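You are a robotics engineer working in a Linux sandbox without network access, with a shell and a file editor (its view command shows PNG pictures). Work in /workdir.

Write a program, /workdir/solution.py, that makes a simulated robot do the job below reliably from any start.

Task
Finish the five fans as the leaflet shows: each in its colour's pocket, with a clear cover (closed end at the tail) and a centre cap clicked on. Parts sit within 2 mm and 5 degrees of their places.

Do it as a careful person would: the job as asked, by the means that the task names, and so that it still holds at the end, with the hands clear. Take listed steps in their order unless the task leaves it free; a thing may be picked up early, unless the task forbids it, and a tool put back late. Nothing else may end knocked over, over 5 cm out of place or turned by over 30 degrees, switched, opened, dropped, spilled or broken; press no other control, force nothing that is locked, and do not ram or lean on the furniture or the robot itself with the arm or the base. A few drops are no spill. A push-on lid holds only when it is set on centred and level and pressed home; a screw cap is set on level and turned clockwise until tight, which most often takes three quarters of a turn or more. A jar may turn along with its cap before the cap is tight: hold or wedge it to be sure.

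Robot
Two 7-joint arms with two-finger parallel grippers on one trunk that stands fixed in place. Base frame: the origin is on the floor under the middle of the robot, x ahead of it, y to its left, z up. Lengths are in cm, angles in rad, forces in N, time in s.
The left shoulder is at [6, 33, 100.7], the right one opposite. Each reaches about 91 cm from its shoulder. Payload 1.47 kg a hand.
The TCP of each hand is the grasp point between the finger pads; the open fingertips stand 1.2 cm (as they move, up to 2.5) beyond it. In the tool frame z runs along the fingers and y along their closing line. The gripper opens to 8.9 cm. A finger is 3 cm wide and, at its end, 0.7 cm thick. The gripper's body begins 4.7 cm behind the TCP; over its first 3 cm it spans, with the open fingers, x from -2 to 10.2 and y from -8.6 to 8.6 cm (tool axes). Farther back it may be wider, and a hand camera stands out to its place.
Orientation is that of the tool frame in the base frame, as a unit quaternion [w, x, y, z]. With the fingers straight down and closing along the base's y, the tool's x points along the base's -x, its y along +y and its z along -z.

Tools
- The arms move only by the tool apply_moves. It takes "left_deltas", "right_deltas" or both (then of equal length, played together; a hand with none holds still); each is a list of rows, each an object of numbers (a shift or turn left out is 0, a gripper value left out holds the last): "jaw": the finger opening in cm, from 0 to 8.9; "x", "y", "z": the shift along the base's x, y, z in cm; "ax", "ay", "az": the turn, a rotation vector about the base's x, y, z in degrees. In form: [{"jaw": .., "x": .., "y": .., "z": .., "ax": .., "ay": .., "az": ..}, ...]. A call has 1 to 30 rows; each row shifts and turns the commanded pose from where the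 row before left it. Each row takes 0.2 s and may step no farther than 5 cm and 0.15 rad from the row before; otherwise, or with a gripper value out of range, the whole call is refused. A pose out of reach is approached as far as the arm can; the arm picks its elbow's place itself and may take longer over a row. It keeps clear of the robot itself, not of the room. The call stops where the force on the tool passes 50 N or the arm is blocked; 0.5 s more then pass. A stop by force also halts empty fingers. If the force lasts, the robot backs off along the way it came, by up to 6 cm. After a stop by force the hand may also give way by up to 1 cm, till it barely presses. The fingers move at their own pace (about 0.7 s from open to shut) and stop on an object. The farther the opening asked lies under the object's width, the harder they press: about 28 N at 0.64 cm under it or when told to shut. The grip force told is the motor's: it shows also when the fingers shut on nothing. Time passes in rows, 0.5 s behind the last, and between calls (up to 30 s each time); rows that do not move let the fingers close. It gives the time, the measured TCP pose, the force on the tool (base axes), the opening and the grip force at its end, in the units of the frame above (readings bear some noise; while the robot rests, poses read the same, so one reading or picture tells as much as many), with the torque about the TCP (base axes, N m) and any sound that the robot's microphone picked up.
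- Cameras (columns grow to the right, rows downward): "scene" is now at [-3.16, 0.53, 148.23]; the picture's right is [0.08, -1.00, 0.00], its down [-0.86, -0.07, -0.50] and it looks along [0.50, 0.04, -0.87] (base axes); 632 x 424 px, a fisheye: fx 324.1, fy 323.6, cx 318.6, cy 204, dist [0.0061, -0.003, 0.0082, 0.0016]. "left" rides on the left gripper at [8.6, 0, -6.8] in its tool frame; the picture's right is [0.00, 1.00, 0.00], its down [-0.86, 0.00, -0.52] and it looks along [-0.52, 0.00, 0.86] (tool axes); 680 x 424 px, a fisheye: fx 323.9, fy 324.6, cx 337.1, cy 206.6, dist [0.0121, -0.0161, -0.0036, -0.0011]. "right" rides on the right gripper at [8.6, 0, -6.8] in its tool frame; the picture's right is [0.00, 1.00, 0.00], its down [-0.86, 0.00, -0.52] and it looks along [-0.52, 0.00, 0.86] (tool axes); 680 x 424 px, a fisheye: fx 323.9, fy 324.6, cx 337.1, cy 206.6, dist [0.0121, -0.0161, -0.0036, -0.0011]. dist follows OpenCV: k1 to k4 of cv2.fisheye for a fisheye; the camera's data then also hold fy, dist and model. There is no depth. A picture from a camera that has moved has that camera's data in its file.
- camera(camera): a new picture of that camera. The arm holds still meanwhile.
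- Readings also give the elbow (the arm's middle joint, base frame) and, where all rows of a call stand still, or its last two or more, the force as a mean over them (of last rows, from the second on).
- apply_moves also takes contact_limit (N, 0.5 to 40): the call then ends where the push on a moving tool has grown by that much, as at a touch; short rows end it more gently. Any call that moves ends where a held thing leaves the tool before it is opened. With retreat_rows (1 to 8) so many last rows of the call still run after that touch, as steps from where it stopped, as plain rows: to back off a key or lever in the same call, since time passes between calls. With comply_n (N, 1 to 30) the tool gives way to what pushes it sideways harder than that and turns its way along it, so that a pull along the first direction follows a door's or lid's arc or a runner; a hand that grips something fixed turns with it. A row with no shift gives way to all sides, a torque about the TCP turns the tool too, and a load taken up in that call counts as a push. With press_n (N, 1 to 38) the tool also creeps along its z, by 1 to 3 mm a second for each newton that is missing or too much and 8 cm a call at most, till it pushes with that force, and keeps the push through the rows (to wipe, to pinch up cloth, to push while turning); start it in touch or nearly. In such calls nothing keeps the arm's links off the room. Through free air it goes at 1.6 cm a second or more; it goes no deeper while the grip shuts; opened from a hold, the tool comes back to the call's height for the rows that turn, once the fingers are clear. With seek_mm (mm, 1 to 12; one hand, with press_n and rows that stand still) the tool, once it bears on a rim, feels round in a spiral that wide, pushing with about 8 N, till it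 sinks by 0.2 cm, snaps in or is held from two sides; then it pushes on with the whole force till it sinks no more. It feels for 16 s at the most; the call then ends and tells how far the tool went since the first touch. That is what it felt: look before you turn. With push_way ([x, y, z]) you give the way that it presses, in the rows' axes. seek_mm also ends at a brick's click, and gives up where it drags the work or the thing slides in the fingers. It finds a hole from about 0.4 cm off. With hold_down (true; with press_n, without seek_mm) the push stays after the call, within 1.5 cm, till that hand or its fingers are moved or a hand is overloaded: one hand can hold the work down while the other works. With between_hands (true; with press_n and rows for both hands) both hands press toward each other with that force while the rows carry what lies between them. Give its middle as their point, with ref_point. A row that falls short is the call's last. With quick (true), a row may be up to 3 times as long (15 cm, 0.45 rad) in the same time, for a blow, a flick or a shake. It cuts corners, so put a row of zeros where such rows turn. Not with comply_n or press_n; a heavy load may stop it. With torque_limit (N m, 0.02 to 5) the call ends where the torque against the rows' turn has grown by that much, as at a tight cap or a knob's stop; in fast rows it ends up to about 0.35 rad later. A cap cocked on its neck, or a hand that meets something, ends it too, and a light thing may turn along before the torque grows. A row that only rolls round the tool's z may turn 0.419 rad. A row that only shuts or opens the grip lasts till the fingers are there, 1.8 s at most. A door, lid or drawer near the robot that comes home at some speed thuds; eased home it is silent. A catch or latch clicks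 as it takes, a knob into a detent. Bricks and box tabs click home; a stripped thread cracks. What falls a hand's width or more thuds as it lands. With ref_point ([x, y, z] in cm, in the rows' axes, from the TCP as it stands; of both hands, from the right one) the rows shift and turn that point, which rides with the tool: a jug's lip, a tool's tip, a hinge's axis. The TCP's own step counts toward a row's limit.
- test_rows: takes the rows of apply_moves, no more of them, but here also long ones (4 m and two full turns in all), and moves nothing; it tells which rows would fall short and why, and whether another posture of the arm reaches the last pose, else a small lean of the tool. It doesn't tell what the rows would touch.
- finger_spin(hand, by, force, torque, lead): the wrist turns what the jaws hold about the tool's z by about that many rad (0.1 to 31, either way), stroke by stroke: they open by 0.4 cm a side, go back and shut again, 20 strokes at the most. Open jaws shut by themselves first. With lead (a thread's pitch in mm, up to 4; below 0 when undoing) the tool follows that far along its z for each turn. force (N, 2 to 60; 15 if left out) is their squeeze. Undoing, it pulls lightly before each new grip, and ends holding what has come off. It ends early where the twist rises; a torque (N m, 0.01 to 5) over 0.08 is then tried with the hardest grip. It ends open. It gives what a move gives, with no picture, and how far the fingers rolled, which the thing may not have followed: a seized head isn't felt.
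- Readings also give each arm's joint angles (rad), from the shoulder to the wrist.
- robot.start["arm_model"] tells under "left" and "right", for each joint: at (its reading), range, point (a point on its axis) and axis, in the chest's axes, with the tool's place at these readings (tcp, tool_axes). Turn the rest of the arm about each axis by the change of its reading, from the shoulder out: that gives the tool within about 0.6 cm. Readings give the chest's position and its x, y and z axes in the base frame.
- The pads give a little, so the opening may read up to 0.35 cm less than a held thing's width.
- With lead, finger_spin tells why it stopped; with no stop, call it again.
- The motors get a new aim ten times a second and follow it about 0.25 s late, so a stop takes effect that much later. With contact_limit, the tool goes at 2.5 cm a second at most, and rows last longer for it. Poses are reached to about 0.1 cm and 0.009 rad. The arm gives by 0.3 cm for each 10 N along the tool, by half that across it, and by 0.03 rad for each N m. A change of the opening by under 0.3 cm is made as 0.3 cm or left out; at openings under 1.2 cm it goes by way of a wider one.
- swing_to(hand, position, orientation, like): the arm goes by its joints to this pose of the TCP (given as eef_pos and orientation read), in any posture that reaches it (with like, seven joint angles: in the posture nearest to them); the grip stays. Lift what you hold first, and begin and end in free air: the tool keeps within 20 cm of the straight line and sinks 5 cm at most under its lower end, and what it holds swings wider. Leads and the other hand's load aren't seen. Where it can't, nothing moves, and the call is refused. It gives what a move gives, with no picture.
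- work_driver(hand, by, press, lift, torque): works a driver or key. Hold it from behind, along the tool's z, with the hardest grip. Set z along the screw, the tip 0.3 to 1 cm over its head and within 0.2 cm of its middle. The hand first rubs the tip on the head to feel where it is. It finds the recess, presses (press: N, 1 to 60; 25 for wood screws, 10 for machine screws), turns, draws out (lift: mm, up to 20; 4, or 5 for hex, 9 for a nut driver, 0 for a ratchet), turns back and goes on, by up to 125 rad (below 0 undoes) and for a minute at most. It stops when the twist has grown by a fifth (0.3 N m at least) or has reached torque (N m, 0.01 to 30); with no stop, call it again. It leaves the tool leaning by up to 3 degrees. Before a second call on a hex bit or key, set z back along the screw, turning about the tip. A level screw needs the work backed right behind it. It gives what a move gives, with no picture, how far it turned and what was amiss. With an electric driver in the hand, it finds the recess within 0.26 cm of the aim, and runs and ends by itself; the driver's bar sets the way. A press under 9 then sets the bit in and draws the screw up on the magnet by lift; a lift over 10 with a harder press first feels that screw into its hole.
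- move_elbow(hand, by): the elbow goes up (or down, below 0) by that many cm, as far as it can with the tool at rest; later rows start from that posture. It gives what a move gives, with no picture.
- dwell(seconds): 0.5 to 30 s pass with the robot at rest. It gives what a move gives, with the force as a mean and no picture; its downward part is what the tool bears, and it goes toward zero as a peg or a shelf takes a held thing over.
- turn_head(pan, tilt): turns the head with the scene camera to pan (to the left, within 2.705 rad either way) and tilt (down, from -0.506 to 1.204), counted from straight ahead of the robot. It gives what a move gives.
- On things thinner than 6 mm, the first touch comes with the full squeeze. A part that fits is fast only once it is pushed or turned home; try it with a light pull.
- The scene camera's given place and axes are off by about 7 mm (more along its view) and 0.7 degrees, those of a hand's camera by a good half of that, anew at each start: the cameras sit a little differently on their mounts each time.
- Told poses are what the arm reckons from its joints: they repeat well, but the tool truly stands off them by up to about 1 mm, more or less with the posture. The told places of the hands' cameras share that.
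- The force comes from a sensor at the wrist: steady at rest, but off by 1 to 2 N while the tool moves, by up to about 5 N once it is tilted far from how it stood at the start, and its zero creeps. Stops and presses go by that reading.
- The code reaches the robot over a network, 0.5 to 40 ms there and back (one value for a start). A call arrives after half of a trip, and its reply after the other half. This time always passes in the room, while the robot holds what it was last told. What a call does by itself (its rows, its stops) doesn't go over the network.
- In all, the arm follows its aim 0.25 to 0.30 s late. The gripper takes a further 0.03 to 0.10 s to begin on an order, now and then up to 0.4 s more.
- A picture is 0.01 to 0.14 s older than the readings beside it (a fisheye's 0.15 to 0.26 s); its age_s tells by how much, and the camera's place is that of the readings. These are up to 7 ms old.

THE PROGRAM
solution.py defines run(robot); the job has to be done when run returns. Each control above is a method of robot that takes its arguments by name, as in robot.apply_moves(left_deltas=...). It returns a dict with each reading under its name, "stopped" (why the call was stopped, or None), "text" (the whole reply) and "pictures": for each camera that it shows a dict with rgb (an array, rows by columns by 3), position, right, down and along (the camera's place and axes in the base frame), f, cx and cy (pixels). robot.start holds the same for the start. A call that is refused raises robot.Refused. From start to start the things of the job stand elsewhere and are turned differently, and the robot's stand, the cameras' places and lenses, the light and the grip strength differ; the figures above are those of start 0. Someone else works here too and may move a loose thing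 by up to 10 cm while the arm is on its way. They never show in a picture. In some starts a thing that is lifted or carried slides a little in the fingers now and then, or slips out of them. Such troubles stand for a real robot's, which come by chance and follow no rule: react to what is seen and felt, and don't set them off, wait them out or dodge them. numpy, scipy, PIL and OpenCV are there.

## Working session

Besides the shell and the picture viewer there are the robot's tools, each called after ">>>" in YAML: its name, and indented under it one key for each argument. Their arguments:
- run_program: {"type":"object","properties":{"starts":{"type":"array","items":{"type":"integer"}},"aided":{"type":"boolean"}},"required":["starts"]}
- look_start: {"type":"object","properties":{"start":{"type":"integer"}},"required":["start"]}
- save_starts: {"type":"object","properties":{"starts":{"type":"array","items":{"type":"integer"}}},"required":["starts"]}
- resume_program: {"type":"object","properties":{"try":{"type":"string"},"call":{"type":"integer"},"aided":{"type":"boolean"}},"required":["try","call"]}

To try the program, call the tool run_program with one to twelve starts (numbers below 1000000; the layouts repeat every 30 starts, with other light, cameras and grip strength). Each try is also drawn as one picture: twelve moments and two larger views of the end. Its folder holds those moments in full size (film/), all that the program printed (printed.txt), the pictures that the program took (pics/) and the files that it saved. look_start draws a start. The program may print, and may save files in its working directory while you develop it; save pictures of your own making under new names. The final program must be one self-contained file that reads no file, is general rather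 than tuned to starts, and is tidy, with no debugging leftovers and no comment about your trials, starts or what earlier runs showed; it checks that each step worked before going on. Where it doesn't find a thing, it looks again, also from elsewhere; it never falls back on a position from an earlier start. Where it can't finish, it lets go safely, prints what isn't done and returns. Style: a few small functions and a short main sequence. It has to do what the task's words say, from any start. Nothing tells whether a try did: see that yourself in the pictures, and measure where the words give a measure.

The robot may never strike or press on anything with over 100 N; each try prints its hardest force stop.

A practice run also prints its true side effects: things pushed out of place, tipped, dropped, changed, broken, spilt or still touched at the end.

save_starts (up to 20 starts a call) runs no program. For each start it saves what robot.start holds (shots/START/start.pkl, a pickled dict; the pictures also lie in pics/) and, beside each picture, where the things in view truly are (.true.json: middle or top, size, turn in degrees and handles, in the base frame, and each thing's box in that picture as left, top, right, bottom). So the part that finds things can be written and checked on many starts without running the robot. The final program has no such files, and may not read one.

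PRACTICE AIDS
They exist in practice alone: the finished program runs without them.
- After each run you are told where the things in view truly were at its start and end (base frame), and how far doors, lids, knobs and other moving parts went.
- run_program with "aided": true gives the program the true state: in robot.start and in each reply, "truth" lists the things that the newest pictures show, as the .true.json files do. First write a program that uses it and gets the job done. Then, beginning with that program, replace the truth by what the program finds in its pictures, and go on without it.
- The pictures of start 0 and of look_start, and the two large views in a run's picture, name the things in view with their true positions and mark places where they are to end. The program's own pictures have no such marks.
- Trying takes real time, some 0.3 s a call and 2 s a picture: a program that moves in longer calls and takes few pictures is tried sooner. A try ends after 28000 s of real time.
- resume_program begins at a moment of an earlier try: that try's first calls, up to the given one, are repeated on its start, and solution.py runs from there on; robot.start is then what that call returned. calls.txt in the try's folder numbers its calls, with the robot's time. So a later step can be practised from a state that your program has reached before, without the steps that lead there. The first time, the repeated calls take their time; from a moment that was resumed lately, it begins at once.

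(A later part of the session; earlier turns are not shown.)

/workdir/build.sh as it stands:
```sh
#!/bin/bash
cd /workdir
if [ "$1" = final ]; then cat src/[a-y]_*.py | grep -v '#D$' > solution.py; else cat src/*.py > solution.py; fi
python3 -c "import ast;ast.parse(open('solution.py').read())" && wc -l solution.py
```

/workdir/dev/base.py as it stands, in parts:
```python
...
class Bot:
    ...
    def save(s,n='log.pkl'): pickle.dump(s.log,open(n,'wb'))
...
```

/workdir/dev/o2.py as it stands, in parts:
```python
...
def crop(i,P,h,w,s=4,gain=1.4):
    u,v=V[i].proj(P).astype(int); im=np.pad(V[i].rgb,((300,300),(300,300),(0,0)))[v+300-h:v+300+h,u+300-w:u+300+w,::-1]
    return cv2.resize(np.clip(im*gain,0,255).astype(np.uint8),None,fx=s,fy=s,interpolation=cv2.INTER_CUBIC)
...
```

```bash
cd /workdir; cat src/f_skill.py
```

```text
# ---------------------------------------------------------------- handling the parts

def in_gap(bench, part):
    """Whether this is a cap on the plate beside a fan's handle, where a hand that grips it cannot see it."""
    x, y, z = offset(bench.fixture, part.pose)[:3]
    return part.kind is CAP and -15.6 < x < 0 and abs(y) < 19.3 and abs(z) < 0.7


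def feel_ground(arm):
    """Lower the fingertips till they touch what the part lies on, if that is near, and lift them just clear."""
    start = arm.tool
    gap = 0.75 - arm.shift(raised(start, -0.75), 0.05, contact_limit=3)
    note("ground", gap, bool(arm.stopped))  #D
    arm.shift(raised(start, min(0.15 - gap, 0.0)) if arm.stopped else start, 0.2)


def take(bench, part, move):
    """Pick a part up; as far as it can be seen, it is looked at from above and again between the open fingers."""
    arm, grip, part.pose = move.arm, move.grip, move.source
    note("PLAN", part.kind.name, move.arm.name, offset(np.eye(4), move.source)[:4], "->", offset(np.eye(4), move.target)[:5], offset(np.eye(4), move.grip.approach @ DOWNWARD))  #D
    bench.tried.append(grip)
    park(bench, but=arm)
    if arm.jaw > grip.opening + 0.5:
        arm.set_jaw(grip.opening)
    travel(bench, arm, raised(part.pose @ grip.approach, HOVER[part.kind]))
    arm.set_jaw(grip.opening)
    spread = (0.5, 0.5, 0.06, 0.01 if part.kind is CAP else 3.0, 0.2, 0.2)
    for _ in range(1 if part.shape in TOPPLED_FANS else 2):
        if not in_gap(bench, part):
            part.pose = refit([arm.look()], part.shape, part.pose, spread, 0.5)
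        short = arm.shift(part.pose @ grip.approach, 0.5, contact_limit=4)
        note("down", short)  #D
        if short > 0.4:
            raise Setback(f"the fingers met something beside the {part.kind.name}")
    if part.kind is not FAN:
        feel_ground(arm)
    along, _, up = offset(arm.tool @ inv(grip.approach), part.pose)[:3]
    arm.set_jaw(grip.width - 0.9)
    note("closed", arm.jaw, along, up)  #D
    if not grip.width - 0.5 < arm.jaw < max(grip.width + 0.5, grip.opening - 1.0):
        raise Setback(f"the fingers did not close on the {part.kind.name}")
    bench.loose.remove(part)
    arm.snapped = False
    arm.load, arm.hold, arm.span = part, pose(-along, 0, -up) @ grip.hold, min(arm.jaw, grip.width)


def release(arm):
    """Open the fingers and rise; returns the part that was held."""
    part, arm.load = arm.load, None
    arm.set_jaw(min(8.9, arm.jaw + 1.3))
    arm.shift(raised(arm.tool, 3.0))
    return part


def set_down(bench, arm, spot):
    """Lower the held part onto a free spot of the table till it touches."""
    travel(bench, arm, above(spot, arm.load.kind) @ arm.hold)
    arm.shift(raised(spot, -0.5) @ arm.hold, 0.15, contact_limit=5)
    part = release(arm)
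    part.pose = spot
    bench.loose.append(part)


def check_hold(arm, view):
    """Measure how the part lies in the fingers."""
    spread = (0.4, 0.15, 0.2, 1.0, 2.0, 0.3) if arm.load.kind is FAN else (0.4, 0.15, 0.05, 1.0, 0.4, 0.3)
    arm.hold = inv(refit([view], arm.load.kind, arm.load.pose, spread, 0.5)) @ arm.tool


def lower_in(arm, place, top, bottom, asides):
    """Lower the held part from top to bottom over its place; where it lands on a rim, try a little aside."""
    for aside in asides:
        goal = place @ pose(*aside) @ arm.hold
        arm.shift(raised(goal, top), 0.3)
        short = arm.shift(raised(goal, bottom), 0.08, contact_limit=4)
        note("lower", aside, short, offset(goal, arm.tool) * (1, -1, -1, -1, -1, 1))  #D
        if short < 0.28 or arm.snapped:
            return pose(*aside)
        arm.shift(raised(arm.tool, top - bottom - short))
    raise Setback(f"the {arm.load.kind.name} does not go in")


def press(arm, forces):
    for force in forces:
        if not arm.snapped:
            arm.rows([{}] * 6, press_n=force, push_way=[0, 0, -1])
            note("press", force, arm.snapped, arm.tool[:3, 3])  #D


def fingertips_at(arm, place):
    """The tool pose, turned as it is now, in which the lowest edge of the shut fingertips is at this place."""
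    lowest_edge = apply(arm.tool, np.array([[-1.5 * np.sign(arm.tool[2, 0].round(1)), 0.0, TIP]]))[0]
    return pose(*(place[:3, 3] - lowest_edge)) @ arm.tool


def click_on(arm, top):
    """Press the held part till it clicks: as it is held, and if that is not enough with the shut fingertips."""
    press(arm, [15])
    part = release(arm)
    if not arm.snapped:
        arm.set_jaw(0.0)
        touching = fingertips_at(arm, top)
        arm.shift(raised(touching, 1.0), 0.5)
        arm.shift(raised(touching, -0.2), 0.1, contact_limit=4)
        note("touch", offset(touching, arm.tool))  #D
        press(arm, [22, 30, 38, 38])
        arm.shift(raised(arm.tool, 3.0))
    if not arm.snapped:
        raise Setback(f"the {part.kind.name} did not click")


def sight_fan(bench, view, pocket):
    """Where this view shows a seated fan, so that the errors of arm and camera cancel out."""
    try:
        return refit([view], FAN_HEAD, bench.seat(FAN, pocket), (0.3, 0.3, 0.1, 0.01, 0.05, 0.05), 0.4)
    except Setback:
        if (COVER, pocket) not in bench.placed:
            del bench.placed[FAN, pocket]
        raise


def seat_fan(bench, arm, pocket, target):
    """Lower the fan between the pocket's guides, feeling round if it lands on one."""
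    travel(bench, arm, above(target, FAN) @ arm.hold)
    view = arm.look()
    check_hold(arm, view)
    seat = refit([view], FIXTURE, bench.fixture, (0.2, 0.2, 0.05, 0.1, 0.05, 0.05), 0.0) @ POCKETS[pocket]
    arm.shift(raised(seat, 1.3) @ arm.hold, 0.3, contact_limit=5)
    arm.shift(raised(seat, -0.3) @ arm.hold, 0.1, contact_limit=5)
    for _ in range(3):
        note("fan at", offset(seat, arm.load.pose))  #D
        if offset(seat, arm.load.pose)[2] < 0.25:
            break
        arm.rows([{}] * 3, press_n=8, seek_mm=4, push_way=[0, 0, -1])
    if offset(seat, arm.load.pose)[2] > 0.25:
        raise Setback("the fan does not go into its pocket")
    release(arm)
    seen = refit([arm.look()], FAN, seat, (0.3, 0.3, 0.2, 2.0, 1.0, 1.0))
    if np.any(np.abs(offset(seat, seen)) > (0.4, 0.4, 0.3, 2, 2, 2.5)):
        raise Setback("the fan does not sit in its pocket")


def click_cover(bench, arm, pocket, target):
    """Set the open end over the handle's walls, lay the cover down, slide it up to the head and press."""
    travel(bench, arm, above(target, COVER) @ pose(x=-1.5) @ arm.hold)
    view = arm.look()
    check_hold(arm, view)
    seat = sight_fan(bench, view, pocket) @ COVER.seat
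    nose_down = pose(x=4.5) @ pose(pitch=4) @ pose(x=-4.8)
    aside = lower_in(arm, seat @ nose_down, 1.4, 0.25, [(0, y) for y in (0, 0.1, 0, -0.1, 0, 0.2, -0.2, 0.3, -0.3)])
    short = arm.shift(seat @ aside @ pose(x=-0.3, z=0.1) @ arm.hold, 0.08, contact_limit=4)
    note("level", short, offset(seat, arm.load.pose))  #D
    if short > 0.48:
        raise Setback("the cover does not lie down")
    arm.shift(seat @ aside @ pose(z=0.05) @ arm.hold, 0.08)
    click_on(arm, raised(seat, 1.4))


def click_cap(bench, arm, pocket, target):
    """Set the cap over the fan's hub and press."""
    travel(bench, arm, pose(x=-2.5) @ above(target, CAP) @ arm.hold)
    seat = frame_of(target[:3, :3], (sight_fan(bench, arm.look(), pocket) @ CAP.seat)[:3, 3])
    arm.shift(raised(seat, 1.5) @ arm.hold)
    ring = [(0.3 * np.cos(a), 0.3 * np.sin(a)) for a in np.radians(range(0, 360, 60))]
    aside = lower_in(arm, seat, 1.0, 0.17, [(0, 0)] + ring)
    click_on(arm, raised(seat @ aside, 1.1))


def tip_cap(arm, standing):
    """Push a cap that stands on its rim over onto its open side."""
    arm.set_jaw(0.0)
    start, end = (fingertips_at(arm, standing @ pose(z=z)) for z in (-1.4, 1.8))
    arm.shift(raised(start, arm.tool[2, 3] - start[2, 3]))
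    arm.shift(start, 0.5, contact_limit=5)
    arm.shift(end, 0.3, contact_limit=5)


def push_free(bench, cap):
    """Straddle a fan, and push the cap beside it to where the gap is wide, or out at the front."""
    x, y = offset(bench.fixture, cap.pose)[:2]
    pocket, jaw = bench.fixture @ min(POCKETS, key=lambda pocket: abs(pocket[1, 3] - y)), 6.6
    goal = -6.5 if x > -10.7 else -20.0
    ends = np.array([x, goal]) + np.sign(x - goal) * np.array([2.2, 1.7])
    for margin, tilt, arm in product((0.3, 0.1), (40, 50, 30), bench.arms):
        hand = pose(pitch=-tilt) @ DOWNWARD @ pose(1.5, 0, -finger_length(jaw))
        way = np.array([pocket @ pose(end, 0, 0.25) @ hand for end in ends])
        clear = depth_in(bench.relief(margin, cap), way, hand_points(jaw)).max() < -0.1
        if clear and np.isfinite(arm.strain(way)).all() and route(bench, arm, arm.home, raised(way[0], 7.0)):
            break
    else:
        bench.hemmed_in += 1
        raise Setback("no hand can reach the cap between the fans")
    note("PUSH", arm.name, x, y, margin, tilt)  #D
    park(bench, but=arm)
    travel(bench, arm, raised(way[0], 7.0))
    arm.set_jaw(jaw)
    arm.shift(raised(way[0], 6.5), 0.5)
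    if arm.shift(way[0], 0.25, contact_limit=4) > 0.4:
        raise Setback("the fingers met something beside the cap")
    arm.shift(way[1], 0.3, contact_limit=4)
    note("pushed", offset(way[1], arm.tool), arm.stopped)  #D
    arm.shift(raised(arm.tool, 7.0))
    bench.loose.remove(cap)


def put_aside(bench, arm):
    """Set the held part down on the nearest free spot."""
    part, lifted = arm.load, raised(arm.hold, 0.5)
    grip = Grip(lifted, lifted, arm.jaw, arm.jaw, hand_points(arm.jaw + 1.3), 0.0, False)
    for start in arm.tool, arm.home:
        for spot in free_spots(bench, part, part.pose, part.pose)[:60]:
            for _, spot in options(bench, arm, part, spot, [grip]).values():
                if route(bench, arm, start, above(spot, part.kind) @ arm.hold, part, arm.hold):
                    return set_down(bench, arm, spot)
    raise Setback(f"there is no room to put the {part.kind.name} down")


def clear_hands(bench):
    """Bring both hands into a safe state: loads set down, fingers open and raised."""
    for arm in bench.arms:
        if arm.load:
            put_aside(bench, arm)
        elif arm.tool[2, 3] < TABLE + 14:
            arm.set_jaw(min(8.9, arm.jaw + 0.8))
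            arm.shift(raised(arm.tool, TABLE + 14 - arm.tool[2, 3]))


# ---------------------------------------------------------------- the job

def find_part(bench, kind):
    """The nearest loose part of this kind; while any is missing the table is searched, and then what stands on it."""
    if kind is CAP:
        search_gaps(bench)
    for levels, side in product((2, 4), (0, 1, -1)):
        if bench.lacks(kind):
            bench.searches += side == 0
            survey_side(bench, side, levels)
    parts = [part for part in bench.loose if part.kind is kind and part.pocket in (None, *bench.open_pockets(kind))]
    if not parts:
        raise Setback(f"no {kind.name} is to be seen")
    return sorted(parts, key=lambda part: part.pose[0, 3])[bench.hemmed_in % len(parts)]


def look_again(bench):
    """Let go, forget where the part in work was, and look for it anew."""
    clear_hands(bench)
    part, bench.busy = bench.busy, None
    bench.loose = [thing for thing in bench.loose if thing is not part]
    survey(bench, [part.pose[:2, 3]], 2)


def turn_over(bench, part):
    """Set a fallen part the right way up, or bring it to where that can be done."""
    move = plan(bench, part, leaning_spots(bench, part), turning_grips(part.shape))
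    take(bench, part, move)
    set_down(bench, move.arm, move.target)
    if move.number is not None:
        if part.kind is CAP:
            tip_cap(move.arm, move.target)
        look_again(bench)


def put_on(bench, part):
    """Bring a part to its place, or to where it can be gripped anew for that."""
    kind = part.kind
    pockets = [part.pocket] if kind is FAN else bench.open_pockets(kind)
    seats = [bench.seat(kind, pocket) for pocket in pockets]
    move = plan(bench, part, seats, [grip for grip in grips(kind) if grip.fine])
    take(bench, part, move)
    if move.number is None:
        set_down(bench, move.arm, move.target)
    else:
        pocket = pockets[move.number]
        {FAN: seat_fan, COVER: click_cover, CAP: click_cap}[kind](bench, move.arm, pocket, move.target)
        bench.placed[kind, pocket] = Thing(kind, seats[move.number])
        bench.hemmed_in, bench.tried = 0, []
        note("PLACED", kind.name, pocket)  #D


def get_bearings(bench):
    """Find the fixture, calibrate the hand cameras on it, and find what stands and lies round it."""
    for arm in bench.arms:
        arm.go_home()
    find_fixture(bench)
    views = [view for arm in bench.arms for view in calibrate(bench, arm)]
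    bench.furniture[2] = find_furniture(bench, views, LEAFLET, (12, 34, -12, 12))
    bench.furniture.append(find_furniture(bench, views, TRAY, (-20, 20, -50, -22)))
    survey_side(bench, -1, 1)
    survey_side(bench, 1, 1)
    bench.known = True


def next_step(bench):
    """Handle one part: all fans come first, then the covers, then the caps."""
    if not bench.known:
        get_bearings(bench)
    if bench.busy:
        look_again(bench)
    part = bench.busy = find_part(bench, next(filter(bench.open_pockets, (FAN, COVER, CAP))))
    if part.kind is COVER:
        inspect_cover(bench, part)
    if in_gap(bench, part) and not any(options(bench, arm, part, part.pose, grips(CAP)) for arm in bench.arms):
        push_free(bench, part)
    elif part.fallen:
        turn_over(bench, part)
    else:
        put_on(bench, part)
    bench.busy = None


def assemble(bench):
    """Go on through setbacks till all parts are in place, or till many steps in a row have been in vain."""
    done, in_vain = 0, 0
    while any(map(bench.open_pockets, (FAN, COVER, CAP))):
        try:
            next_step(bench)
        except (Setback, bench.robot.Refused) as setback:
            print(f"Setback: {setback}.")
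            note("SETBACK", setback)  #D
        done, in_vain = max(done, len(bench.placed)), 0 if len(bench.placed) > done else in_vain + 1
        if in_vain > 11:
            raise Setback(", ".join(f"{len(bench.open_pockets(kind))} {kind.name}s" for kind in (FAN, COVER, CAP))
                          + " are not in place")


def run(robot):
    bench = Bench(robot)
    try:
        assemble(bench)
    except (Setback, robot.Refused) as setback:
        print(f"Not finished: {setback}.")
    try:
        clear_hands(bench)
        park(bench)
    except (Setback, robot.Refused) as setback:
        print(f"The hands are not clear: {setback}.")
```

```bash
cd /workdir; ./build.sh final; cp solution.py dev/final_v2.py; grep -n -E "note\(|truth|open\(|#D" solution.py; awk 'length>120' solution.py | wc -l; timeout 60 python3 dev/unused.py; timeout 60 python3 -c "import solution; print('ok')"
```

```text
1344 solution.py
0
unused ['_', '__init__', 'run', 'score']
undefined set()
sweep {'score'}
ok
```

>>> run_program:
  starts: [144,145,146,147,148,149,150,151,152,153,154,155]

```text
start 144: the program ran to its end; ended at 915 s after 630 calls; force stops 0; side effects: none; picture: runs/042_start144/film.png
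truly, at the start (base frame, cm): unfinished fan middle [73.6, 40.9, 77.4], turned -92.0 degrees; unfinished fan middle [54.1, 32.8, 77.4], turned -94.0 degrees; unfinished fan middle [71.9, 33.0, 77.4], turned -93.0 degrees; unfinished fan middle [52.8, 40.3, 77.4], turned -93.0 degrees; unfinished fan middle [74.6, 51.6, 77.4], turned -68.0 degrees; handle cover middle [41.0, -8.8, 74.6], turned -23.0 degrees; centre cap middle [37.9, -20.7, 74.4], turned 135.0 degrees; handle cover middle [48.9, -25.3, 75.0], turned 1.0 degrees; centre cap middle [55.3, -31.2, 74.8], turned -90.0 degrees; handle cover middle [61.3, -23.1, 75.0], turned 1.0 degrees; centre cap middle [47.1, -37.9, 74.4], turned 116.0 degrees; handle cover middle [67.3, -23.1, 75.0], turned -4.0 degrees; centre cap middle [70.2, -31.1, 74.8], turned 61.0 degrees; handle cover middle [73.3, -23.1, 75.0], turned 2.0 degrees; centre cap middle [83.2, -35.7, 74.4], turned -62.0 degrees; flat parts tray middle [61.3, -25.2, 74.4], turned -90.0 degrees
truly, at the end (base frame, cm): unfinished fan middle [58.7, 22.0, 78.4], turned -91.0 degrees; unfinished fan middle [58.7, 14.5, 78.4], turned -90.0 degrees; unfinished fan middle [58.7, 7.0, 78.4], turned -89.0 degrees; unfinished fan middle [58.7, -0.5, 78.4], turned -90.0 degrees; unfinished fan middle [58.7, -8.0, 78.4], turned -90.0 degrees; handle cover middle [55.9, 22.0, 78.1], turned -90.0 degrees; centre cap middle [63.4, 21.9, 81.7], turned 135.0 degrees; handle cover middle [55.9, 14.5, 78.1], turned -90.0 degrees; centre cap middle [63.4, 7.1, 81.7], turned -45.0 degrees; handle cover middle [55.9, 7.0, 78.1], turned -89.0 degrees; centre cap middle [63.4, 14.6, 81.7], turned 91.0 degrees; handle cover middle [55.9, -0.5, 78.1], turned -90.0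 degrees; centre cap middle [63.4, -0.4, 81.7], turned 102.0 degrees; handle cover middle [55.9, -8.0, 78.1], turned -90.0 degrees; centre cap middle [63.4, -8.0, 81.7], turned -42.0 degrees; push button middle [49.8, 71.0, 74.4], turned -90.0 degrees
Setback: the cover is not where it should be.

start 145: the program ran to its end; ended at 1003 s after 710 calls; force stops 0; side effects: none; picture: runs/042_start145/film.png
truly, at the start (base frame, cm): unfinished fan middle [85.4, 46.5, 77.4], turned -85.0 degrees; unfinished fan middle [56.4, 38.0, 77.4], turned -103.0 degrees; unfinished fan middle [79.1, 38.3, 77.4], turned -88.0 degrees; unfinished fan middle [65.6, 49.3, 77.4], turned 91.0 degrees; unfinished fan middle [78.3, 60.9, 77.4], turned -113.0 degrees; handle cover middle [54.3, -18.1, 75.0], turned 3.0 degrees; centre cap middle [34.9, -22.0, 74.4], turned -111.0 degrees; handle cover middle [60.3, -18.1, 75.0], turned -2.0 degrees; centre cap middle [52.5, -34.5, 74.4], turned -64.0 degrees; handle cover middle [66.3, -18.1, 75.0], turned 1.0 degrees; centre cap middle [58.9, -31.4, 74.4], turned -26.0 degrees; handle cover middle [72.3, -18.1, 75.0], turned -4.0 degrees; centre cap middle [67.6, -33.5, 74.4], turned -158.0 degrees; handle cover middle [78.3, -18.1, 75.0], turned 2.0 degrees; centre cap middle [74.6, -38.6, 74.4], turned -79.0 degrees
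truly, at the end (base frame, cm): unfinished fan middle [63.7, 27.0, 78.4], turned -90.0 degrees; unfinished fan middle [63.6, 19.5, 78.4], turned -89.0 degrees; unfinished fan middle [63.7, 12.0, 78.4], turned -90.0 degrees; unfinished fan middle [63.7, 4.5, 78.4], turned -90.0 degrees; unfinished fan middle [63.7, -3.0, 78.4], turned -90.0 degrees; handle cover middle [60.9, 27.0, 78.1], turned -90.0 degrees; centre cap middle [68.4, 27.0, 81.7], turned -111.0 degrees; handle cover middle [60.9, 19.5, 78.1], turned -89.0 degrees; centre cap middle [68.3, 19.5, 81.7], turned -19.0 degrees; handle cover middle [60.9, 12.0, 78.1], turned -90.0 degrees; handle cover middle [60.9, 4.5, 78.1], turned -90.0 degrees; handle cover middle [60.9, -3.0, 78.1], turned -90.0 degrees; centre cap middle [68.4, -3.0, 81.7], turned -78.0 degrees; guard badge middle [61.3, 76.0, 74.5], turned -90.0 degrees
Setback: the part slipped out of the fingers.
Setback: the part slipped out of the fingers.
Setback: the part slipped out of the fingers.

start 146: the program ran to its end; ended at 899 s after 624 calls; force stops 0; side effects: none; picture: runs/042_start146/film.png
truly, at the start (base frame, cm): unfinished fan middle [88.0, 27.3, 77.4], turned 173.0 degrees; unfinished fan middle [48.2, 16.7, 77.4], turned -78.0 degrees; unfinished fan middle [72.0, 20.7, 77.4], turned -92.0 degrees; unfinished fan middle [48.9, 26.0, 77.4], turned -92.0 degrees; unfinished fan middle [72.6, 37.9, 77.4], turned -15.0 degrees; handle cover middle [40.9, -35.3, 74.6], turned 13.0 degrees; centre cap middle [39.1, -47.2, 74.4], turned 160.0 degrees; handle cover middle [52.5, -39.4, 75.0], turned 156.0 degrees; centre cap middle [51.5, -54.9, 74.4], turned 176.0 degrees; handle cover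 middle [61.3, -38.1, 75.0], turned 1.0 degrees; centre cap middle [62.2, -46.9, 74.8], turned -171.0 degrees; handle cover middle [67.3, -38.1, 75.0], turned -4.0 degrees; centre cap middle [67.3, -46.2, 74.8], turned -90.0 degrees; handle cover middle [73.3, -38.1, 75.0], turned 2.0 degrees; centre cap middle [63.7, -55.9, 74.4], turned -59.0 degrees; flat parts tray middle [61.3, -40.2, 74.4], turned -90.0 degrees
truly, at the end (base frame, cm): unfinished fan middle [58.7, 7.0, 78.4], turned -89.0 degrees; unfinished fan middle [58.7, -0.5, 78.4], turned -90.0 degrees; unfinished fan middle [58.7, -8.0, 78.4], turned -90.0 degrees; unfinished fan middle [58.7, -15.5, 78.4], turned -89.0 degrees; unfinished fan middle [58.6, -23.0, 78.4], turned -90.0 degrees; handle cover middle [55.9, 7.0, 78.1], turned -89.0 degrees; centre cap middle [63.4, 7.1, 81.7], turned -180.0 degrees; handle cover middle [55.9, -0.5, 78.1], turned -90.0 degrees; centre cap middle [63.4, -0.5, 81.7], turned 176.0 degrees; handle cover middle [55.9, -8.0, 78.1], turned -90.0 degrees; centre cap middle [63.4, -8.0, 81.7], turned -110.0 degrees; handle cover middle [55.9, -15.5, 78.1], turned -90.0 degrees; centre cap middle [63.3, -23.0, 81.7], turned -50.0 degrees; handle cover middle [55.9, -23.0, 78.1], turned -90.0 degrees; centre cap middle [63.4, -15.4, 81.7], turned -50.0 degrees; rechargeable cell middle [51.3, 66.5, 75.8], turned 180.0 degrees
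Setback: the part slipped out of the fingers.

start 147: the program ran to its end; ended at 1007 s after 713 calls; force stops 0; side effects: none; picture: runs/042_start147/film.png
truly, at the start (base frame, cm): unfinished fan middle [64.8, 37.0, 77.4], turned 104.0 degrees; unfinished fan middle [44.8, 27.8, 77.4], turned -87.0 degrees; unfinished fan middle [71.6, 27.1, 77.4], turned -92.0 degrees; unfinished fan middle [48.8, 44.6, 77.4], turned -144.0 degrees; unfinished fan middle [66.3, 48.6, 77.4], turned 92.0 degrees; handle cover middle [40.6, -30.5, 74.6], turned -78.0 degrees; centre cap middle [39.4, -38.9, 74.4], turned -12.0 degrees; handle cover middle [55.3, -28.1, 75.0], turned -2.0 degrees; centre cap middle [50.7, -42.5, 74.4], turned -161.0 degrees; handle cover middle [61.3, -28.1, 75.0], turned 1.0 degrees; centre cap middle [62.8, -37.7, 74.8], turned -12.0 degrees; handle cover middle [67.3, -28.1, 75.0], turned -4.0 degrees; centre cap middle [67.9, -43.6, 74.4], turned 92.0 degrees; handle cover middle [73.3, -28.1, 75.0], turned 2.0 degrees; centre cap middle [71.7, -37.0, 74.8], turned 162.0 degrees; flat parts tray middle [61.3, -30.2, 74.4], turned -90.0 degrees
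truly, at the end (base frame, cm): unfinished fan middle [58.7, 17.0, 78.4], turned -90.0 degrees; unfinished fan middle [58.7, 9.5, 78.4], turned -90.0 degrees; unfinished fan middle [58.6, 2.0, 78.4], turned -90.0 degrees; unfinished fan middle [58.7, -5.5, 78.4], turned -90.0 degrees; unfinished fan middle [58.7, -13.0, 78.4], turned -89.0 degrees; handle cover middle [55.9, 17.0, 78.1], turned -90.0 degrees; handle cover middle [55.9, 9.5, 78.1], turned -90.0 degrees; handle cover middle [55.8, 2.0, 78.1], turned -90.0 degrees; centre cap middle [63.3, 2.0, 81.7], turned 75.0 degrees; handle cover middle [55.9, -5.5, 78.1], turned -90.0 degrees; centre cap middle [63.4, -5.5, 81.7], turned 93.0 degrees; handle cover middle [55.9, -13.0, 78.1], turned -89.0 degrees; centre cap middle [63.4, -13.0, 81.7], turned -114.0 degrees; push button middle [49.8, 66.0, 74.4], turned -90.0 degrees; guard badge middle [56.3, 66.0, 74.5], turned -90.0 degrees; rechargeable cell middle [51.4, 76.5, 75.8], turned 180.0 degrees
Setback: the fan is not where it should be.
Setback: the part slipped out of the fingers.
Setback: the part slipped out of the fingers.
Setback: the part slipped out of the fingers.

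start 148: the program ran to its end; ended at 997 s after 698 calls; force stops 0; side effects: none; picture: runs/042_start148/film.png
truly, at the start (base frame, cm): unfinished fan middle [84.0, 33.7, 77.4], turned -70.0 degrees; unfinished fan middle [50.9, 27.0, 77.4], turned -100.0 degrees; unfinished fan middle [75.4, 18.8, 77.4], turned 13.0 degrees; unfinished fan middle [56.8, 36.5, 77.4], turned -90.0 degrees; unfinished fan middle [65.1, 46.8, 77.4], turned 67.0 degrees; handle cover middle [33.6, -11.4, 74.6], turned 179.0 degrees; centre cap middle [35.6, -27.9, 74.4], turned 177.0 degrees; handle cover middle [56.4, -27.2, 75.0], turned -16.0 degrees; centre cap middle [54.9, -36.0, 74.8], turned -98.0 degrees; handle cover middle [66.3, -28.1, 75.0], turned 1.0 degrees; centre cap middle [63.0, -37.9, 74.8], turned 177.0 degrees; handle cover middle [72.3, -28.1, 75.0], turned -4.0 degrees; centre cap middle [72.3, -36.2, 74.8], turned -90.0 degrees; handle cover middle [78.3, -28.1, 75.0], turned 2.0 degrees; centre cap middle [88.6, -31.2, 74.4], turned 66.0 degrees; flat parts tray middle [66.3, -30.2, 74.4], turned -90.0 degrees
truly, at the end (base frame, cm): unfinished fan middle [63.7, 17.0, 78.4], turned -90.0 degrees; unfinished fan middle [63.7, 9.5, 78.4], turned -90.0 degrees; unfinished fan middle [63.5, 2.0, 78.4], turned -90.0 degrees; unfinished fan middle [63.7, -5.5, 78.4], turned -90.0 degrees; unfinished fan middle [63.7, -13.0, 78.4], turned -90.0 degrees; handle cover middle [60.9, 17.0, 78.1], turned -90.0 degrees; centre cap middle [68.4, 16.9, 81.7], turned 177.0 degrees; handle cover middle [60.9, 9.5, 78.1], turned -90.0 degrees; centre cap middle [68.4, 9.5, 81.7], turned -38.0 degrees; handle cover middle [60.8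, 2.0, 78.1], turned -90.0 degrees; centre cap middle [68.2, 1.9, 81.7], turned -83.0 degrees; handle cover middle [60.9, -5.5, 78.1], turned -90.0 degrees; centre cap middle [68.4, -5.5, 81.7], turned -40.0 degrees; handle cover middle [60.9, -13.0, 78.1], turned -89.0 degrees; centre cap middle [68.4, -13.0, 81.7], turned 81.0 degrees; push button middle [54.8, 66.0, 74.4], turned -90.0 degrees
Setback: the fingers met something beside the cover.
Setback: the part slipped out of the fingers.

start 149: the program ran to its end; ended at 871 s after 647 calls; force stops 0; side effects: none; picture: runs/042_start149/film.png
truly, at the start (base frame, cm): unfinished fan middle [71.6, 35.2, 77.4], turned -87.0 degrees; unfinished fan middle [53.3, 27.1, 77.4], turned -89.0 degrees; unfinished fan middle [71.6, 27.1, 77.4], turned -92.0 degrees; unfinished fan middle [49.5, 38.9, 77.4], turned -100.0 degrees; unfinished fan middle [69.3, 48.6, 77.4], turned -103.0 degrees; handle cover middle [32.4, -27.0, 74.6], turned -94.0 degrees; centre cap middle [42.2, -42.2, 74.4], turned 29.0 degrees; handle cover middle [51.3, -27.0, 75.0], turned 164.0 degrees; centre cap middle [60.6, -48.3, 74.4], turned 16.0 degrees; handle cover middle [61.3, -28.1, 75.0], turned 1.0 degrees; centre cap middle [61.3, -36.2, 74.8], turned -90.0 degrees; handle cover middle [67.3, -28.1, 75.0], turned -4.0 degrees; centre cap middle [55.4, -45.0, 74.4], turned 135.0 degrees; handle cover middle [73.3, -28.1, 75.0], turned 2.0 degrees; centre cap middle [87.7, -34.8, 74.4], turned 106.0 degrees; flat parts tray middle [61.3, -30.2, 74.4], turned -90.0 degrees
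truly, at the end (base frame, cm): unfinished fan middle [58.7, 17.0, 78.4], turned -90.0 degrees; unfinished fan middle [58.7, 9.5, 78.4], turned -90.0 degrees; unfinished fan middle [58.7, 2.0, 78.4], turned -90.0 degrees; unfinished fan middle [58.7, -5.5, 78.4], turned -90.0 degrees; unfinished fan middle [58.6, -13.0, 78.4], turned -89.0 degrees; handle cover middle [55.9, 17.0, 78.1], turned -90.0 degrees; centre cap middle [63.4, 17.0, 81.7], turned -69.0 degrees; handle cover middle [55.9, 9.5, 78.1], turned -90.0 degrees; centre cap middle [63.4, 2.0, 81.7], turned 24.0 degrees; handle cover middle [55.9, 2.0, 78.1], turned -90.0 degrees; centre cap middle [63.4, -5.4, 81.7], turned -83.0 degrees; handle cover middle [55.9, -5.5, 78.1], turned -89.0 degrees; centre cap middle [63.4, 9.6, 81.7], turned 165.0 degrees; handle cover middle [55.8, -13.0, 78.1], turned -89.0 degrees; centre cap middle [63.3, -12.9, 81.7], turned 71.0 degrees; push button middle [49.8, 66.0, 74.4], turned -90.0 degrees
Setback: the part slipped out of the fingers.
Setback: the cap is not where it should be.
Setback: the part slipped out of the fingers.

start 150: the program ran to its end; ended at 1044 s after 751 calls; force stops 0; side effects: none; picture: runs/042_start150/film.png
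truly, at the start (base frame, cm): unfinished fan middle [72.3, 42.5, 77.4], turned 78.0 degrees; unfinished fan middle [51.7, 32.7, 77.4], turned -90.0 degrees; unfinished fan middle [74.1, 33.6, 77.4], turned -90.0 degrees; unfinished fan middle [52.1, 43.6, 77.4], turned -81.0 degrees; unfinished fan middle [65.2, 54.7, 77.4], turned -79.0 degrees; handle cover middle [49.3, -23.1, 75.0], turned 3.0 degrees; centre cap middle [34.9, -29.6, 74.4], turned 51.0 degrees; handle cover middle [55.3, -23.1, 75.0], turned -2.0 degrees; centre cap middle [49.0, -41.1, 74.4], turned -68.0 degrees; handle cover middle [61.3, -23.1, 75.0], turned 1.0 degrees; centre cap middle [58.5, -40.3, 74.4], turned -146.0 degrees; handle cover middle [67.3, -23.1, 75.0], turned -4.0 degrees; centre cap middle [68.6, -38.3, 74.4], turned 66.0 degrees; handle cover middle [74.0, -24.2, 75.0], turned 169.0 degrees; centre cap middle [89.1, -30.0, 74.4], turned -25.0 degrees; flat parts tray middle [61.3, -25.2, 74.4], turned -90.0 degrees
truly, at the end (base frame, cm): unfinished fan middle [58.7, 22.0, 78.4], turned -90.0 degrees; unfinished fan middle [58.7, 14.5, 78.4], turned -90.0 degrees; unfinished fan middle [58.7, 7.0, 78.4], turned -89.0 degrees; unfinished fan middle [58.7, -0.5, 78.4], turned -90.0 degrees; unfinished fan middle [58.6, -8.1, 78.4], turned -90.0 degrees; handle cover middle [55.9, 22.0, 78.1], turned -90.0 degrees; centre cap middle [63.4, 22.0, 81.7], turned 56.0 degrees; handle cover middle [55.9, 14.5, 78.1], turned -90.0 degrees; centre cap middle [63.4, 14.5, 81.7], turned 2.0 degrees; handle cover middle [55.9, 7.0, 78.1], turned -89.0 degrees; centre cap middle [63.4, 7.1, 81.7], turned -141.0 degrees; handle cover middle [55.9, -0.5, 78.1], turned -90.0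 degrees; centre cap middle [63.4, -0.5, 81.7], turned 66.0 degrees; handle cover middle [55.8, -8.1, 78.1], turned -90.0 degrees; centre cap middle [63.3, -8.1, 81.7], turned -1.0 degrees; push button middle [49.8, 71.0, 74.4], turned -90.0 degrees
Setback: the part slipped out of the fingers.
Setback: the part slipped out of the fingers.
Setback: the cover is not where it should be.
Setback: the cover does not lie down.
Setback: the part slipped out of the fingers.

start 151: the program ran to its end; ended at 961 s after 671 calls; force stops 0; side effects: none; picture: runs/042_start151/film.png
truly, at the start (base frame, cm): unfinished fan middle [84.7, 42.5, 77.4], turned -7.0 degrees; unfinished fan middle [52.9, 36.9, 77.4], turned -99.0 degrees; unfinished fan middle [71.2, 40.6, 77.4], turned -101.0 degrees; unfinished fan middle [56.2, 50.1, 77.4], turned -96.0 degrees; unfinished fan middle [71.6, 58.8, 77.4], turned -89.0 degrees; handle cover middle [35.5, -11.3, 74.6], turned -138.0 degrees; centre cap middle [39.8, -23.3, 74.4], turned -34.0 degrees; handle cover middle [62.7, -19.3, 75.0], turned 0.0 degrees; centre cap middle [52.8, -35.9, 74.4], turned -135.0 degrees; handle cover middle [68.7, -19.1, 75.0], turned 3.0 degrees; centre cap middle [69.2, -31.6, 74.4], turned 20.0 degrees; handle cover middle [74.6, -18.9, 75.0], turned -2.0 degrees; centre cap middle [75.0, -26.9, 74.8], turned -88.0 degrees; handle cover middle [80.6, -18.7, 75.0], turned 4.0 degrees; centre cap middle [80.9, -26.7, 74.8], turned -88.0 degrees
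truly, at the end (base frame, cm): unfinished fan middle [58.7, 27.0, 78.4], turned -91.0 degrees; unfinished fan middle [58.7, 19.5, 78.4], turned -89.0 degrees; unfinished fan middle [58.7, 12.0, 78.4], turned -90.0 degrees; unfinished fan middle [58.7, 4.5, 78.4], turned -90.0 degrees; unfinished fan middle [58.7, -3.0, 78.4], turned -90.0 degrees; handle cover middle [55.9, 27.0, 78.1], turned -91.0 degrees; centre cap middle [63.4, 26.9, 81.7], turned -35.0 degrees; handle cover middle [55.9, 19.5, 78.1], turned -89.0 degrees; handle cover middle [55.9, 12.0, 78.1], turned -90.0 degrees; handle cover middle [55.9, 4.5, 78.1], turned -90.0 degrees; centre cap middle [63.4, 4.6, 81.7], turned -47.0 degrees; handle cover middle [55.9, -3.0, 78.1], turned -90.0 degrees; centre cap middle [63.4, -3.0, 81.7], turned -68.0 degrees; push button middle [49.8, 76.0, 74.4], turned -90.0 degrees; guard badge middle [56.3, 76.0, 74.5], turned -90.0 degrees
Setback: the cover is not where it should be.

start 152: the program ran to its end; ended at 794 s after 573 calls; force stops 0; side effects: none; picture: runs/042_start152/film.png
truly, at the start (base frame, cm): unfinished fan middle [75.9, 33.5, 77.4], turned -109.0 degrees; unfinished fan middle [40.5, 21.2, 77.4], turned -93.0 degrees; unfinished fan middle [65.0, 22.9, 77.4], turned -88.0 degrees; unfinished fan middle [42.7, 35.5, 77.4], turned -74.0 degrees; unfinished fan middle [61.7, 43.5, 77.4], turned -81.0 degrees; handle cover middle [32.3, -29.7, 74.6], turned -149.0 degrees; centre cap middle [37.0, -42.2, 74.4], turned 169.0 degrees; handle cover middle [55.3, -33.1, 75.0], turned -2.0 degrees; centre cap middle [43.6, -47.8, 74.4], turned 67.0 degrees; handle cover middle [61.3, -33.1, 75.0], turned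 1.0 degrees; centre cap middle [61.3, -41.2, 74.8], turned -90.0 degrees; handle cover middle [67.3, -33.1, 75.0], turned -4.0 degrees; centre cap middle [67.3, -41.2, 74.8], turned -90.0 degrees; handle cover middle [73.3, -33.1, 75.0], turned 2.0 degrees; centre cap middle [82.6, -34.6, 74.4], turned -28.0 degrees; flat parts tray middle [61.3, -35.2, 74.4], turned -90.0 degrees
truly, at the end (base frame, cm): unfinished fan middle [58.7, 12.0, 78.4], turned -90.0 degrees; unfinished fan middle [58.7, 4.5, 78.4], turned -90.0 degrees; unfinished fan middle [58.7, -3.0, 78.4], turned -90.0 degrees; unfinished fan middle [58.7, -10.5, 78.4], turned -90.0 degrees; unfinished fan middle [58.7, -18.0, 78.4], turned -90.0 degrees; handle cover middle [55.9, 12.0, 78.1], turned -90.0 degrees; centre cap middle [63.4, 12.1, 81.7], turned -171.0 degrees; handle cover middle [55.9, 4.5, 78.1], turned -90.0 degrees; centre cap middle [63.4, 4.5, 81.7], turned 86.0 degrees; handle cover middle [55.9, -3.0, 78.1], turned -90.0 degrees; centre cap middle [63.4, -3.0, 81.7], turned -45.0 degrees; handle cover middle [55.9, -10.5, 78.1], turned -90.0 degrees; centre cap middle [63.4, -10.5, 81.7], turned -45.0 degrees; handle cover middle [55.9, -18.0, 78.1], turned -90.0 degrees; centre cap middle [63.4, -18.0, 81.7], turned -13.0 degrees; guard badge middle [56.3, 61.0, 74.5], turned -90.0 degrees

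start 153: the program ran to its end; ended at 1077 s after 770 calls; force stops 0; side effects: none; picture: runs/042_start153/film.png
truly, at the start (base frame, cm): unfinished fan middle [83.0, 38.9, 77.4], turned 98.0 degrees; unfinished fan middle [57.3, 27.8, 77.4], turned -92.0 degrees; unfinished fan middle [77.9, 27.4, 77.4], turned -92.0 degrees; unfinished fan middle [65.7, 38.0, 77.4], turned -65.0 degrees; unfinished fan middle [56.6, 52.5, 77.4], turned 78.0 degrees; handle cover middle [54.3, -28.1, 75.0], turned 3.0 degrees; centre cap middle [54.3, -36.2, 74.8], turned -90.0 degrees; handle cover middle [60.3, -28.1, 75.0], turned -2.0 degrees; centre cap middle [52.5, -42.7, 74.4], turned -11.0 degrees; handle cover middle [66.3, -28.1, 75.0], turned 1.0 degrees; centre cap middle [74.2, -43.8, 74.4], turned -16.0 degrees; handle cover middle [72.3, -28.1, 75.0], turned -4.0 degrees; centre cap middle [73.9, -36.2, 74.8], turned 111.0 degrees; handle cover middle [87.0, -27.5, 74.6], turned -6.0 degrees; centre cap middle [84.9, -41.2, 74.4], turned -23.0 degrees; flat parts tray middle [66.3, -30.2, 74.4], turned -90.0 degrees
truly, at the end (base frame, cm): unfinished fan middle [63.7, 17.0, 78.4], turned -90.0 degrees; unfinished fan middle [63.7, 9.5, 78.4], turned -90.0 degrees; unfinished fan middle [63.7, 2.0, 78.4], turned -90.0 degrees; unfinished fan middle [63.7, -5.5, 78.4], turned -90.0 degrees; unfinished fan middle [63.7, -13.0, 78.4], turned -91.0 degrees; handle cover middle [60.9, 17.0, 78.1], turned -90.0 degrees; centre cap middle [68.4, 9.5, 81.7], turned -29.0 degrees; handle cover middle [60.9, 9.5, 78.1], turned -90.0 degrees; centre cap middle [68.4, 17.0, 81.7], turned -92.0 degrees; handle cover middle [60.9,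 2.0, 78.1], turned -90.0 degrees; centre cap middle [68.4, -5.5, 81.7], turned -15.0 degrees; handle cover middle [60.9, -5.5, 78.1], turned -90.0 degrees; handle cover middle [60.9, -13.0, 78.1], turned -91.0 degrees; centre cap middle [68.4, -13.1, 81.7], turned -5.0 degrees; guard badge middle [61.3, 66.0, 74.5], turned -90.0 degrees; rechargeable cell middle [56.3, 76.5, 75.8], turned 180.0 degrees
Setback: the fan is not where it should be.
Setback: the part slipped out of the fingers.
Setback: the fingers did not close on the cover.
Setback: the cover is not where it should be.

start 154: the program ran to its end; ended at 899 s after 653 calls; force stops 0; side effects: none; picture: runs/042_start154/film.png
truly, at the start (base frame, cm): unfinished fan middle [78.9, 44.3, 77.4], turned 38.0 degrees; unfinished fan middle [45.1, 24.5, 77.4], turned -67.0 degrees; unfinished fan middle [72.7, 27.8, 77.4], turned -95.0 degrees; unfinished fan middle [53.9, 38.2, 77.4], turned -95.0 degrees; unfinished fan middle [56.6, 46.6, 77.4], turned -87.0 degrees; handle cover middle [37.0, -15.9, 74.6], turned -43.0 degrees; centre cap middle [40.6, -35.3, 74.4], turned -62.0 degrees; handle cover middle [55.3, -28.1, 75.0], turned -2.0 degrees; centre cap middle [52.9, -36.4, 74.8], turned -145.0 degrees; handle cover middle [61.3, -28.1, 75.0], turned 1.0 degrees; centre cap middle [53.6, -43.5, 74.4], turned 72.0 degrees; handle cover middle [67.3, -28.1, 75.0], turned -4.0 degrees; centre cap middle [58.7, -49.7, 74.4], turned -38.0 degrees; handle cover middle [73.3, -28.1, 75.0], turned 2.0 degrees; centre cap middle [75.7, -45.3, 74.4], turned -100.0 degrees; flat parts tray middle [61.3, -30.2, 74.4], turned -90.0 degrees
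truly, at the end (base frame, cm): unfinished fan middle [58.7, 17.0, 78.4], turned -90.0 degrees; unfinished fan middle [58.7, 9.5, 78.4], turned -90.0 degrees; unfinished fan middle [58.7, 2.0, 78.4], turned -90.0 degrees; unfinished fan middle [58.7, -5.5, 78.4], turned -90.0 degrees; unfinished fan middle [58.7, -13.0, 78.4], turned -90.0 degrees; handle cover middle [55.9, 17.0, 78.1], turned -90.0 degrees; centre cap middle [63.4, 17.0, 81.7], turned -17.0 degrees; handle cover middle [55.9, 9.5, 78.1], turned -90.0 degrees; handle cover middle [55.9, 2.0, 78.1], turned -90.0 degrees; centre cap middle [63.4, 2.0, 81.7], turned 81.0 degrees; handle cover middle [55.9, -5.5, 78.1], turned -90.0 degrees; centre cap middle [63.4, -5.5, 81.7], turned -37.0 degrees; handle cover middle [55.9, -13.0, 78.1], turned -90.0 degrees; centre cap middle [63.4, -13.0, 81.7], turned -101.0 degrees; push button middle [49.8, 66.0, 74.4], turned -90.0 degrees; guard badge middle [56.3, 66.0, 74.5], turned -90.0 degrees
Setback: the part slipped out of the fingers.
Setback: the part slipped out of the fingers.
Setback: the part slipped out of the fingers.

start 155: the program ran to its end; ended at 825 s after 579 calls; force stops 0; side effects: none; picture: runs/042_start155/film.png
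truly, at the start (base frame, cm): unfinished fan middle [78.0, 39.8, 77.4], turned -91.0 degrees; unfinished fan middle [52.8, 32.8, 77.4], turned -92.0 degrees; unfinished fan middle [76.6, 32.1, 77.4], turned -92.0 degrees; unfinished fan middle [53.7, 42.7, 77.4], turned -105.0 degrees; unfinished fan middle [82.3, 53.8, 77.4], turned -69.0 degrees; handle cover middle [48.1, -22.2, 75.0], turned 5.0 degrees; centre cap middle [55.8, -43.5, 74.4], turned -8.0 degrees; handle cover middle [54.1, -22.0, 75.0], turned 0.0 degrees; centre cap middle [47.9, -36.9, 74.4], turned 173.0 degrees; handle cover middle [60.1, -21.8, 75.0], turned 3.0 degrees; centre cap middle [55.7, -38.6, 74.4], turned 131.0 degrees; handle cover middle [66.1, -21.6, 75.0], turned -2.0 degrees; centre cap middle [66.0, -37.5, 74.4], turned -13.0 degrees; handle cover middle [72.1, -21.4, 75.0], turned 4.0 degrees; centre cap middle [74.8, -40.3, 74.4], turned 50.0 degrees; flat parts tray middle [60.2, -23.9, 74.4], turned -88.0 degrees
truly, at the end (base frame, cm): unfinished fan middle [63.7, 22.0, 78.4], turned -90.0 degrees; unfinished fan middle [63.6, 14.5, 78.4], turned -90.0 degrees; unfinished fan middle [63.7, 7.0, 78.4], turned -90.0 degrees; unfinished fan middle [63.7, -0.5, 78.4], turned -90.0 degrees; unfinished fan middle [63.7, -8.0, 78.4], turned -90.0 degrees; handle cover middle [60.9, 22.0, 78.1], turned -90.0 degrees; handle cover middle [60.9, 14.5, 78.1], turned -90.0 degrees; centre cap middle [68.4, 22.0, 81.7], turned -137.0 degrees; handle cover middle [60.9, 7.0, 78.1], turned -90.0 degrees; handle cover middle [60.9, -0.5, 78.1], turned -90.0 degrees; centre cap middle [68.4, -0.5, 81.7], turned -13.0 degrees; handle cover middle [60.9, -8.0, 78.1], turned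 -89.0 degrees; centre cap middle [68.4, -8.0, 81.7], turned 50.0 degrees; push button middle [54.8, 71.0, 74.4], turned -90.0 degrees; guard badge middle [61.3, 71.0, 74.5], turned -90.0 degrees; rechargeable cell middle [56.4, 81.5, 75.8], turned 180.0 degrees
```

```bash
cd /workdir; cmp solution.py dev/final_v2.py && echo same; ls runs/042_start145 runs/042_start145/film; ls runs/042_start145/pics | tail -5; for d in runs/042_start*; do echo "$d: $(grep -c . $d/printed.txt) lines; not finished: $(grep -c -E 'Not finished|not clear' $d/printed.txt)"; done
```

```text
same
runs/042_start145:
calls.txt
film
film.png
pics
printed.txt
solution.py

runs/042_start145/film:
00_0s.png
01_33s.png
02_59s.png
03_105s.png
04_164s.png
05_244s.png
06_310s.png
07_438s.png
08_604s.png
09_786s.png
10_872s.png
11_1003s.png
737_right.png
740_right.json
740_right.png
752_right.json
752_right.png
runs/042_start144: 1 lines; not finished: 0
runs/042_start145: 3 lines; not finished: 0
runs/042_start146: 1 lines; not finished: 0
runs/042_start147: 4 lines; not finished: 0
runs/042_start148: 2 lines; not finished: 0
runs/042_start149: 3 lines; not finished: 0
runs/042_start150: 5 lines; not finished: 0
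runs/042_start151: 1 lines; not finished: 0
runs/042_start152: 0 lines; not finished: 0
runs/042_start153: 4 lines; not finished: 0
runs/042_start154: 3 lines; not finished: 0
runs/042_start155: 0 lines; not finished: 0
```

View /workdir/runs/042_start145/film.png

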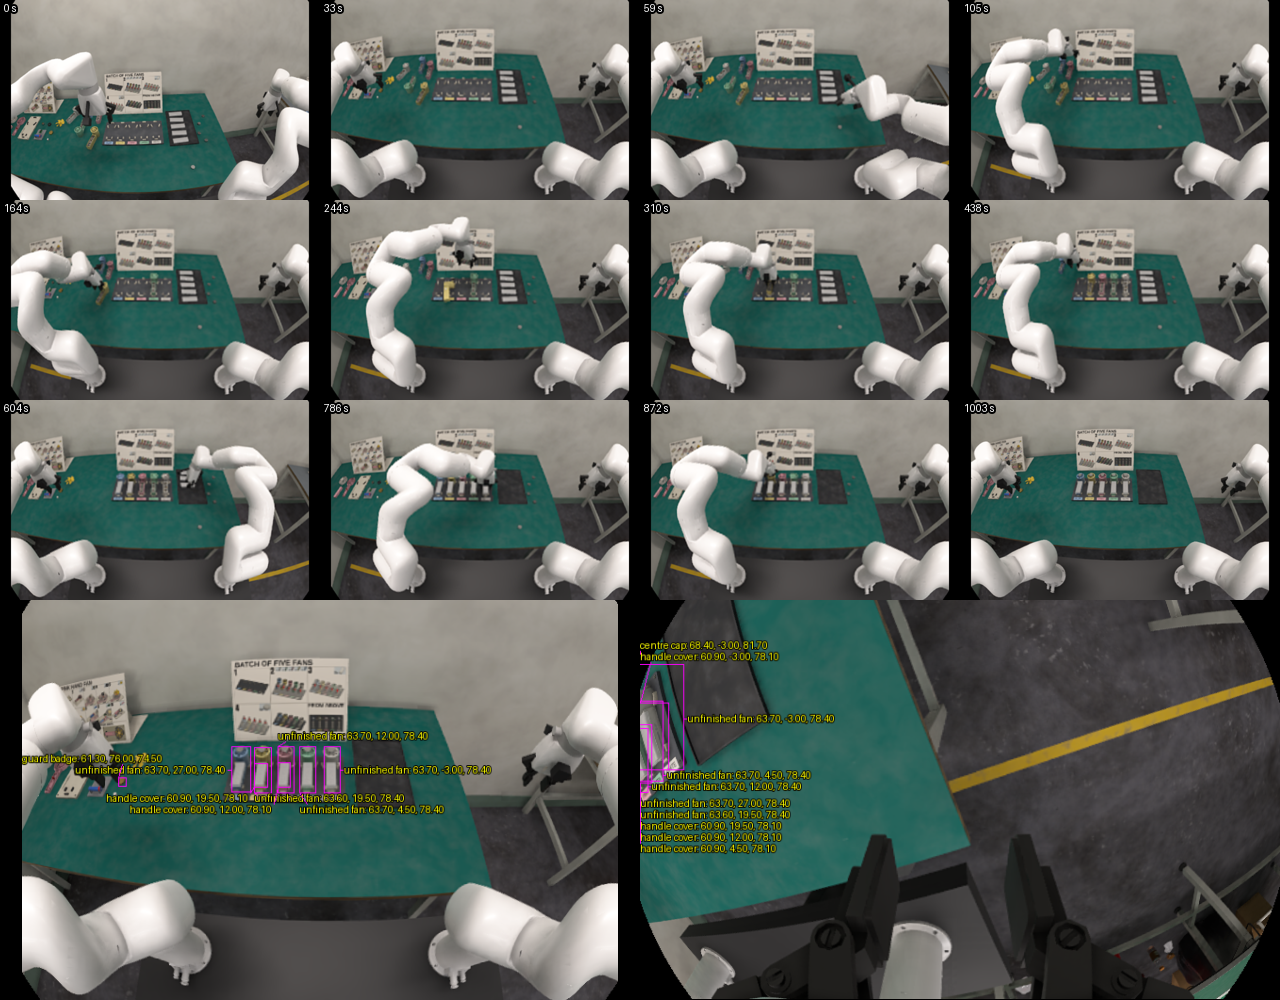

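```bash
cd /workdir; tail -18 runs/042_start145/calls.txt | cut -c1-200; python3 - <<'E'
import glob,os
from PIL import Image, ImageDraw
for name,starts in (('a',range(144,150)),('b',range(150,156))):
    W=Image.new('RGB',(680*2,424*3))
    for i,s in enumerate(starts):
        p=sorted(glob.glob(f'runs/042_start{s}/pics/*.png'),key=lambda x:int(os.path.basename(x).split('_')[0]))[-1]
        im=Image.open(p).convert('RGB'); ImageDraw.Draw(im).text((5,5),f'{s} {os.path.basename(p)}',fill='yellow')
        W.paste(im,(680*(i%2),424*(i//2)))
    W.save(f'v/end42{name}.png')
W=Image.new('RGB',(480*3,270*4))
for i,s in enumerate(range(144,156)):
    p=sorted(glob.glob(f'runs/042_start{s}/film/*.png'))[-1]
    im=Image.open(p).convert('RGB'); w,h=im.size
    im=im.crop((w//2-96,int(h*.27),w//2+96,int(h*.27)+108)).resize((480,270),Image.LANCZOS)
    ImageDraw.Draw(im).text((5,5),str(s),fill='yellow'); W.paste(im,(480*(i%3),270*(i//3)))
W.save('v/end42c.png'); print(w,h)
E
```

```text
693 978.1 s swing_to
694 978.9 s swing_to
695 980.9 s swing_to
696 982.8 s swing_to
697 983.9 s swing_to
698 985.3 s swing_to
699 986.3 s dwell
700 986.3 s camera
701 988.1 s apply_moves
702 989.1 s apply_moves
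703 991.9 s apply_moves
704 993.6 s apply_moves
705 995.4 s apply_moves
706 996.4 s apply_moves
707 997.4 s apply_moves
708 998.3 s apply_moves
709 1000.3 s swing_to
710 1002.6 s swing_to
640 400
```

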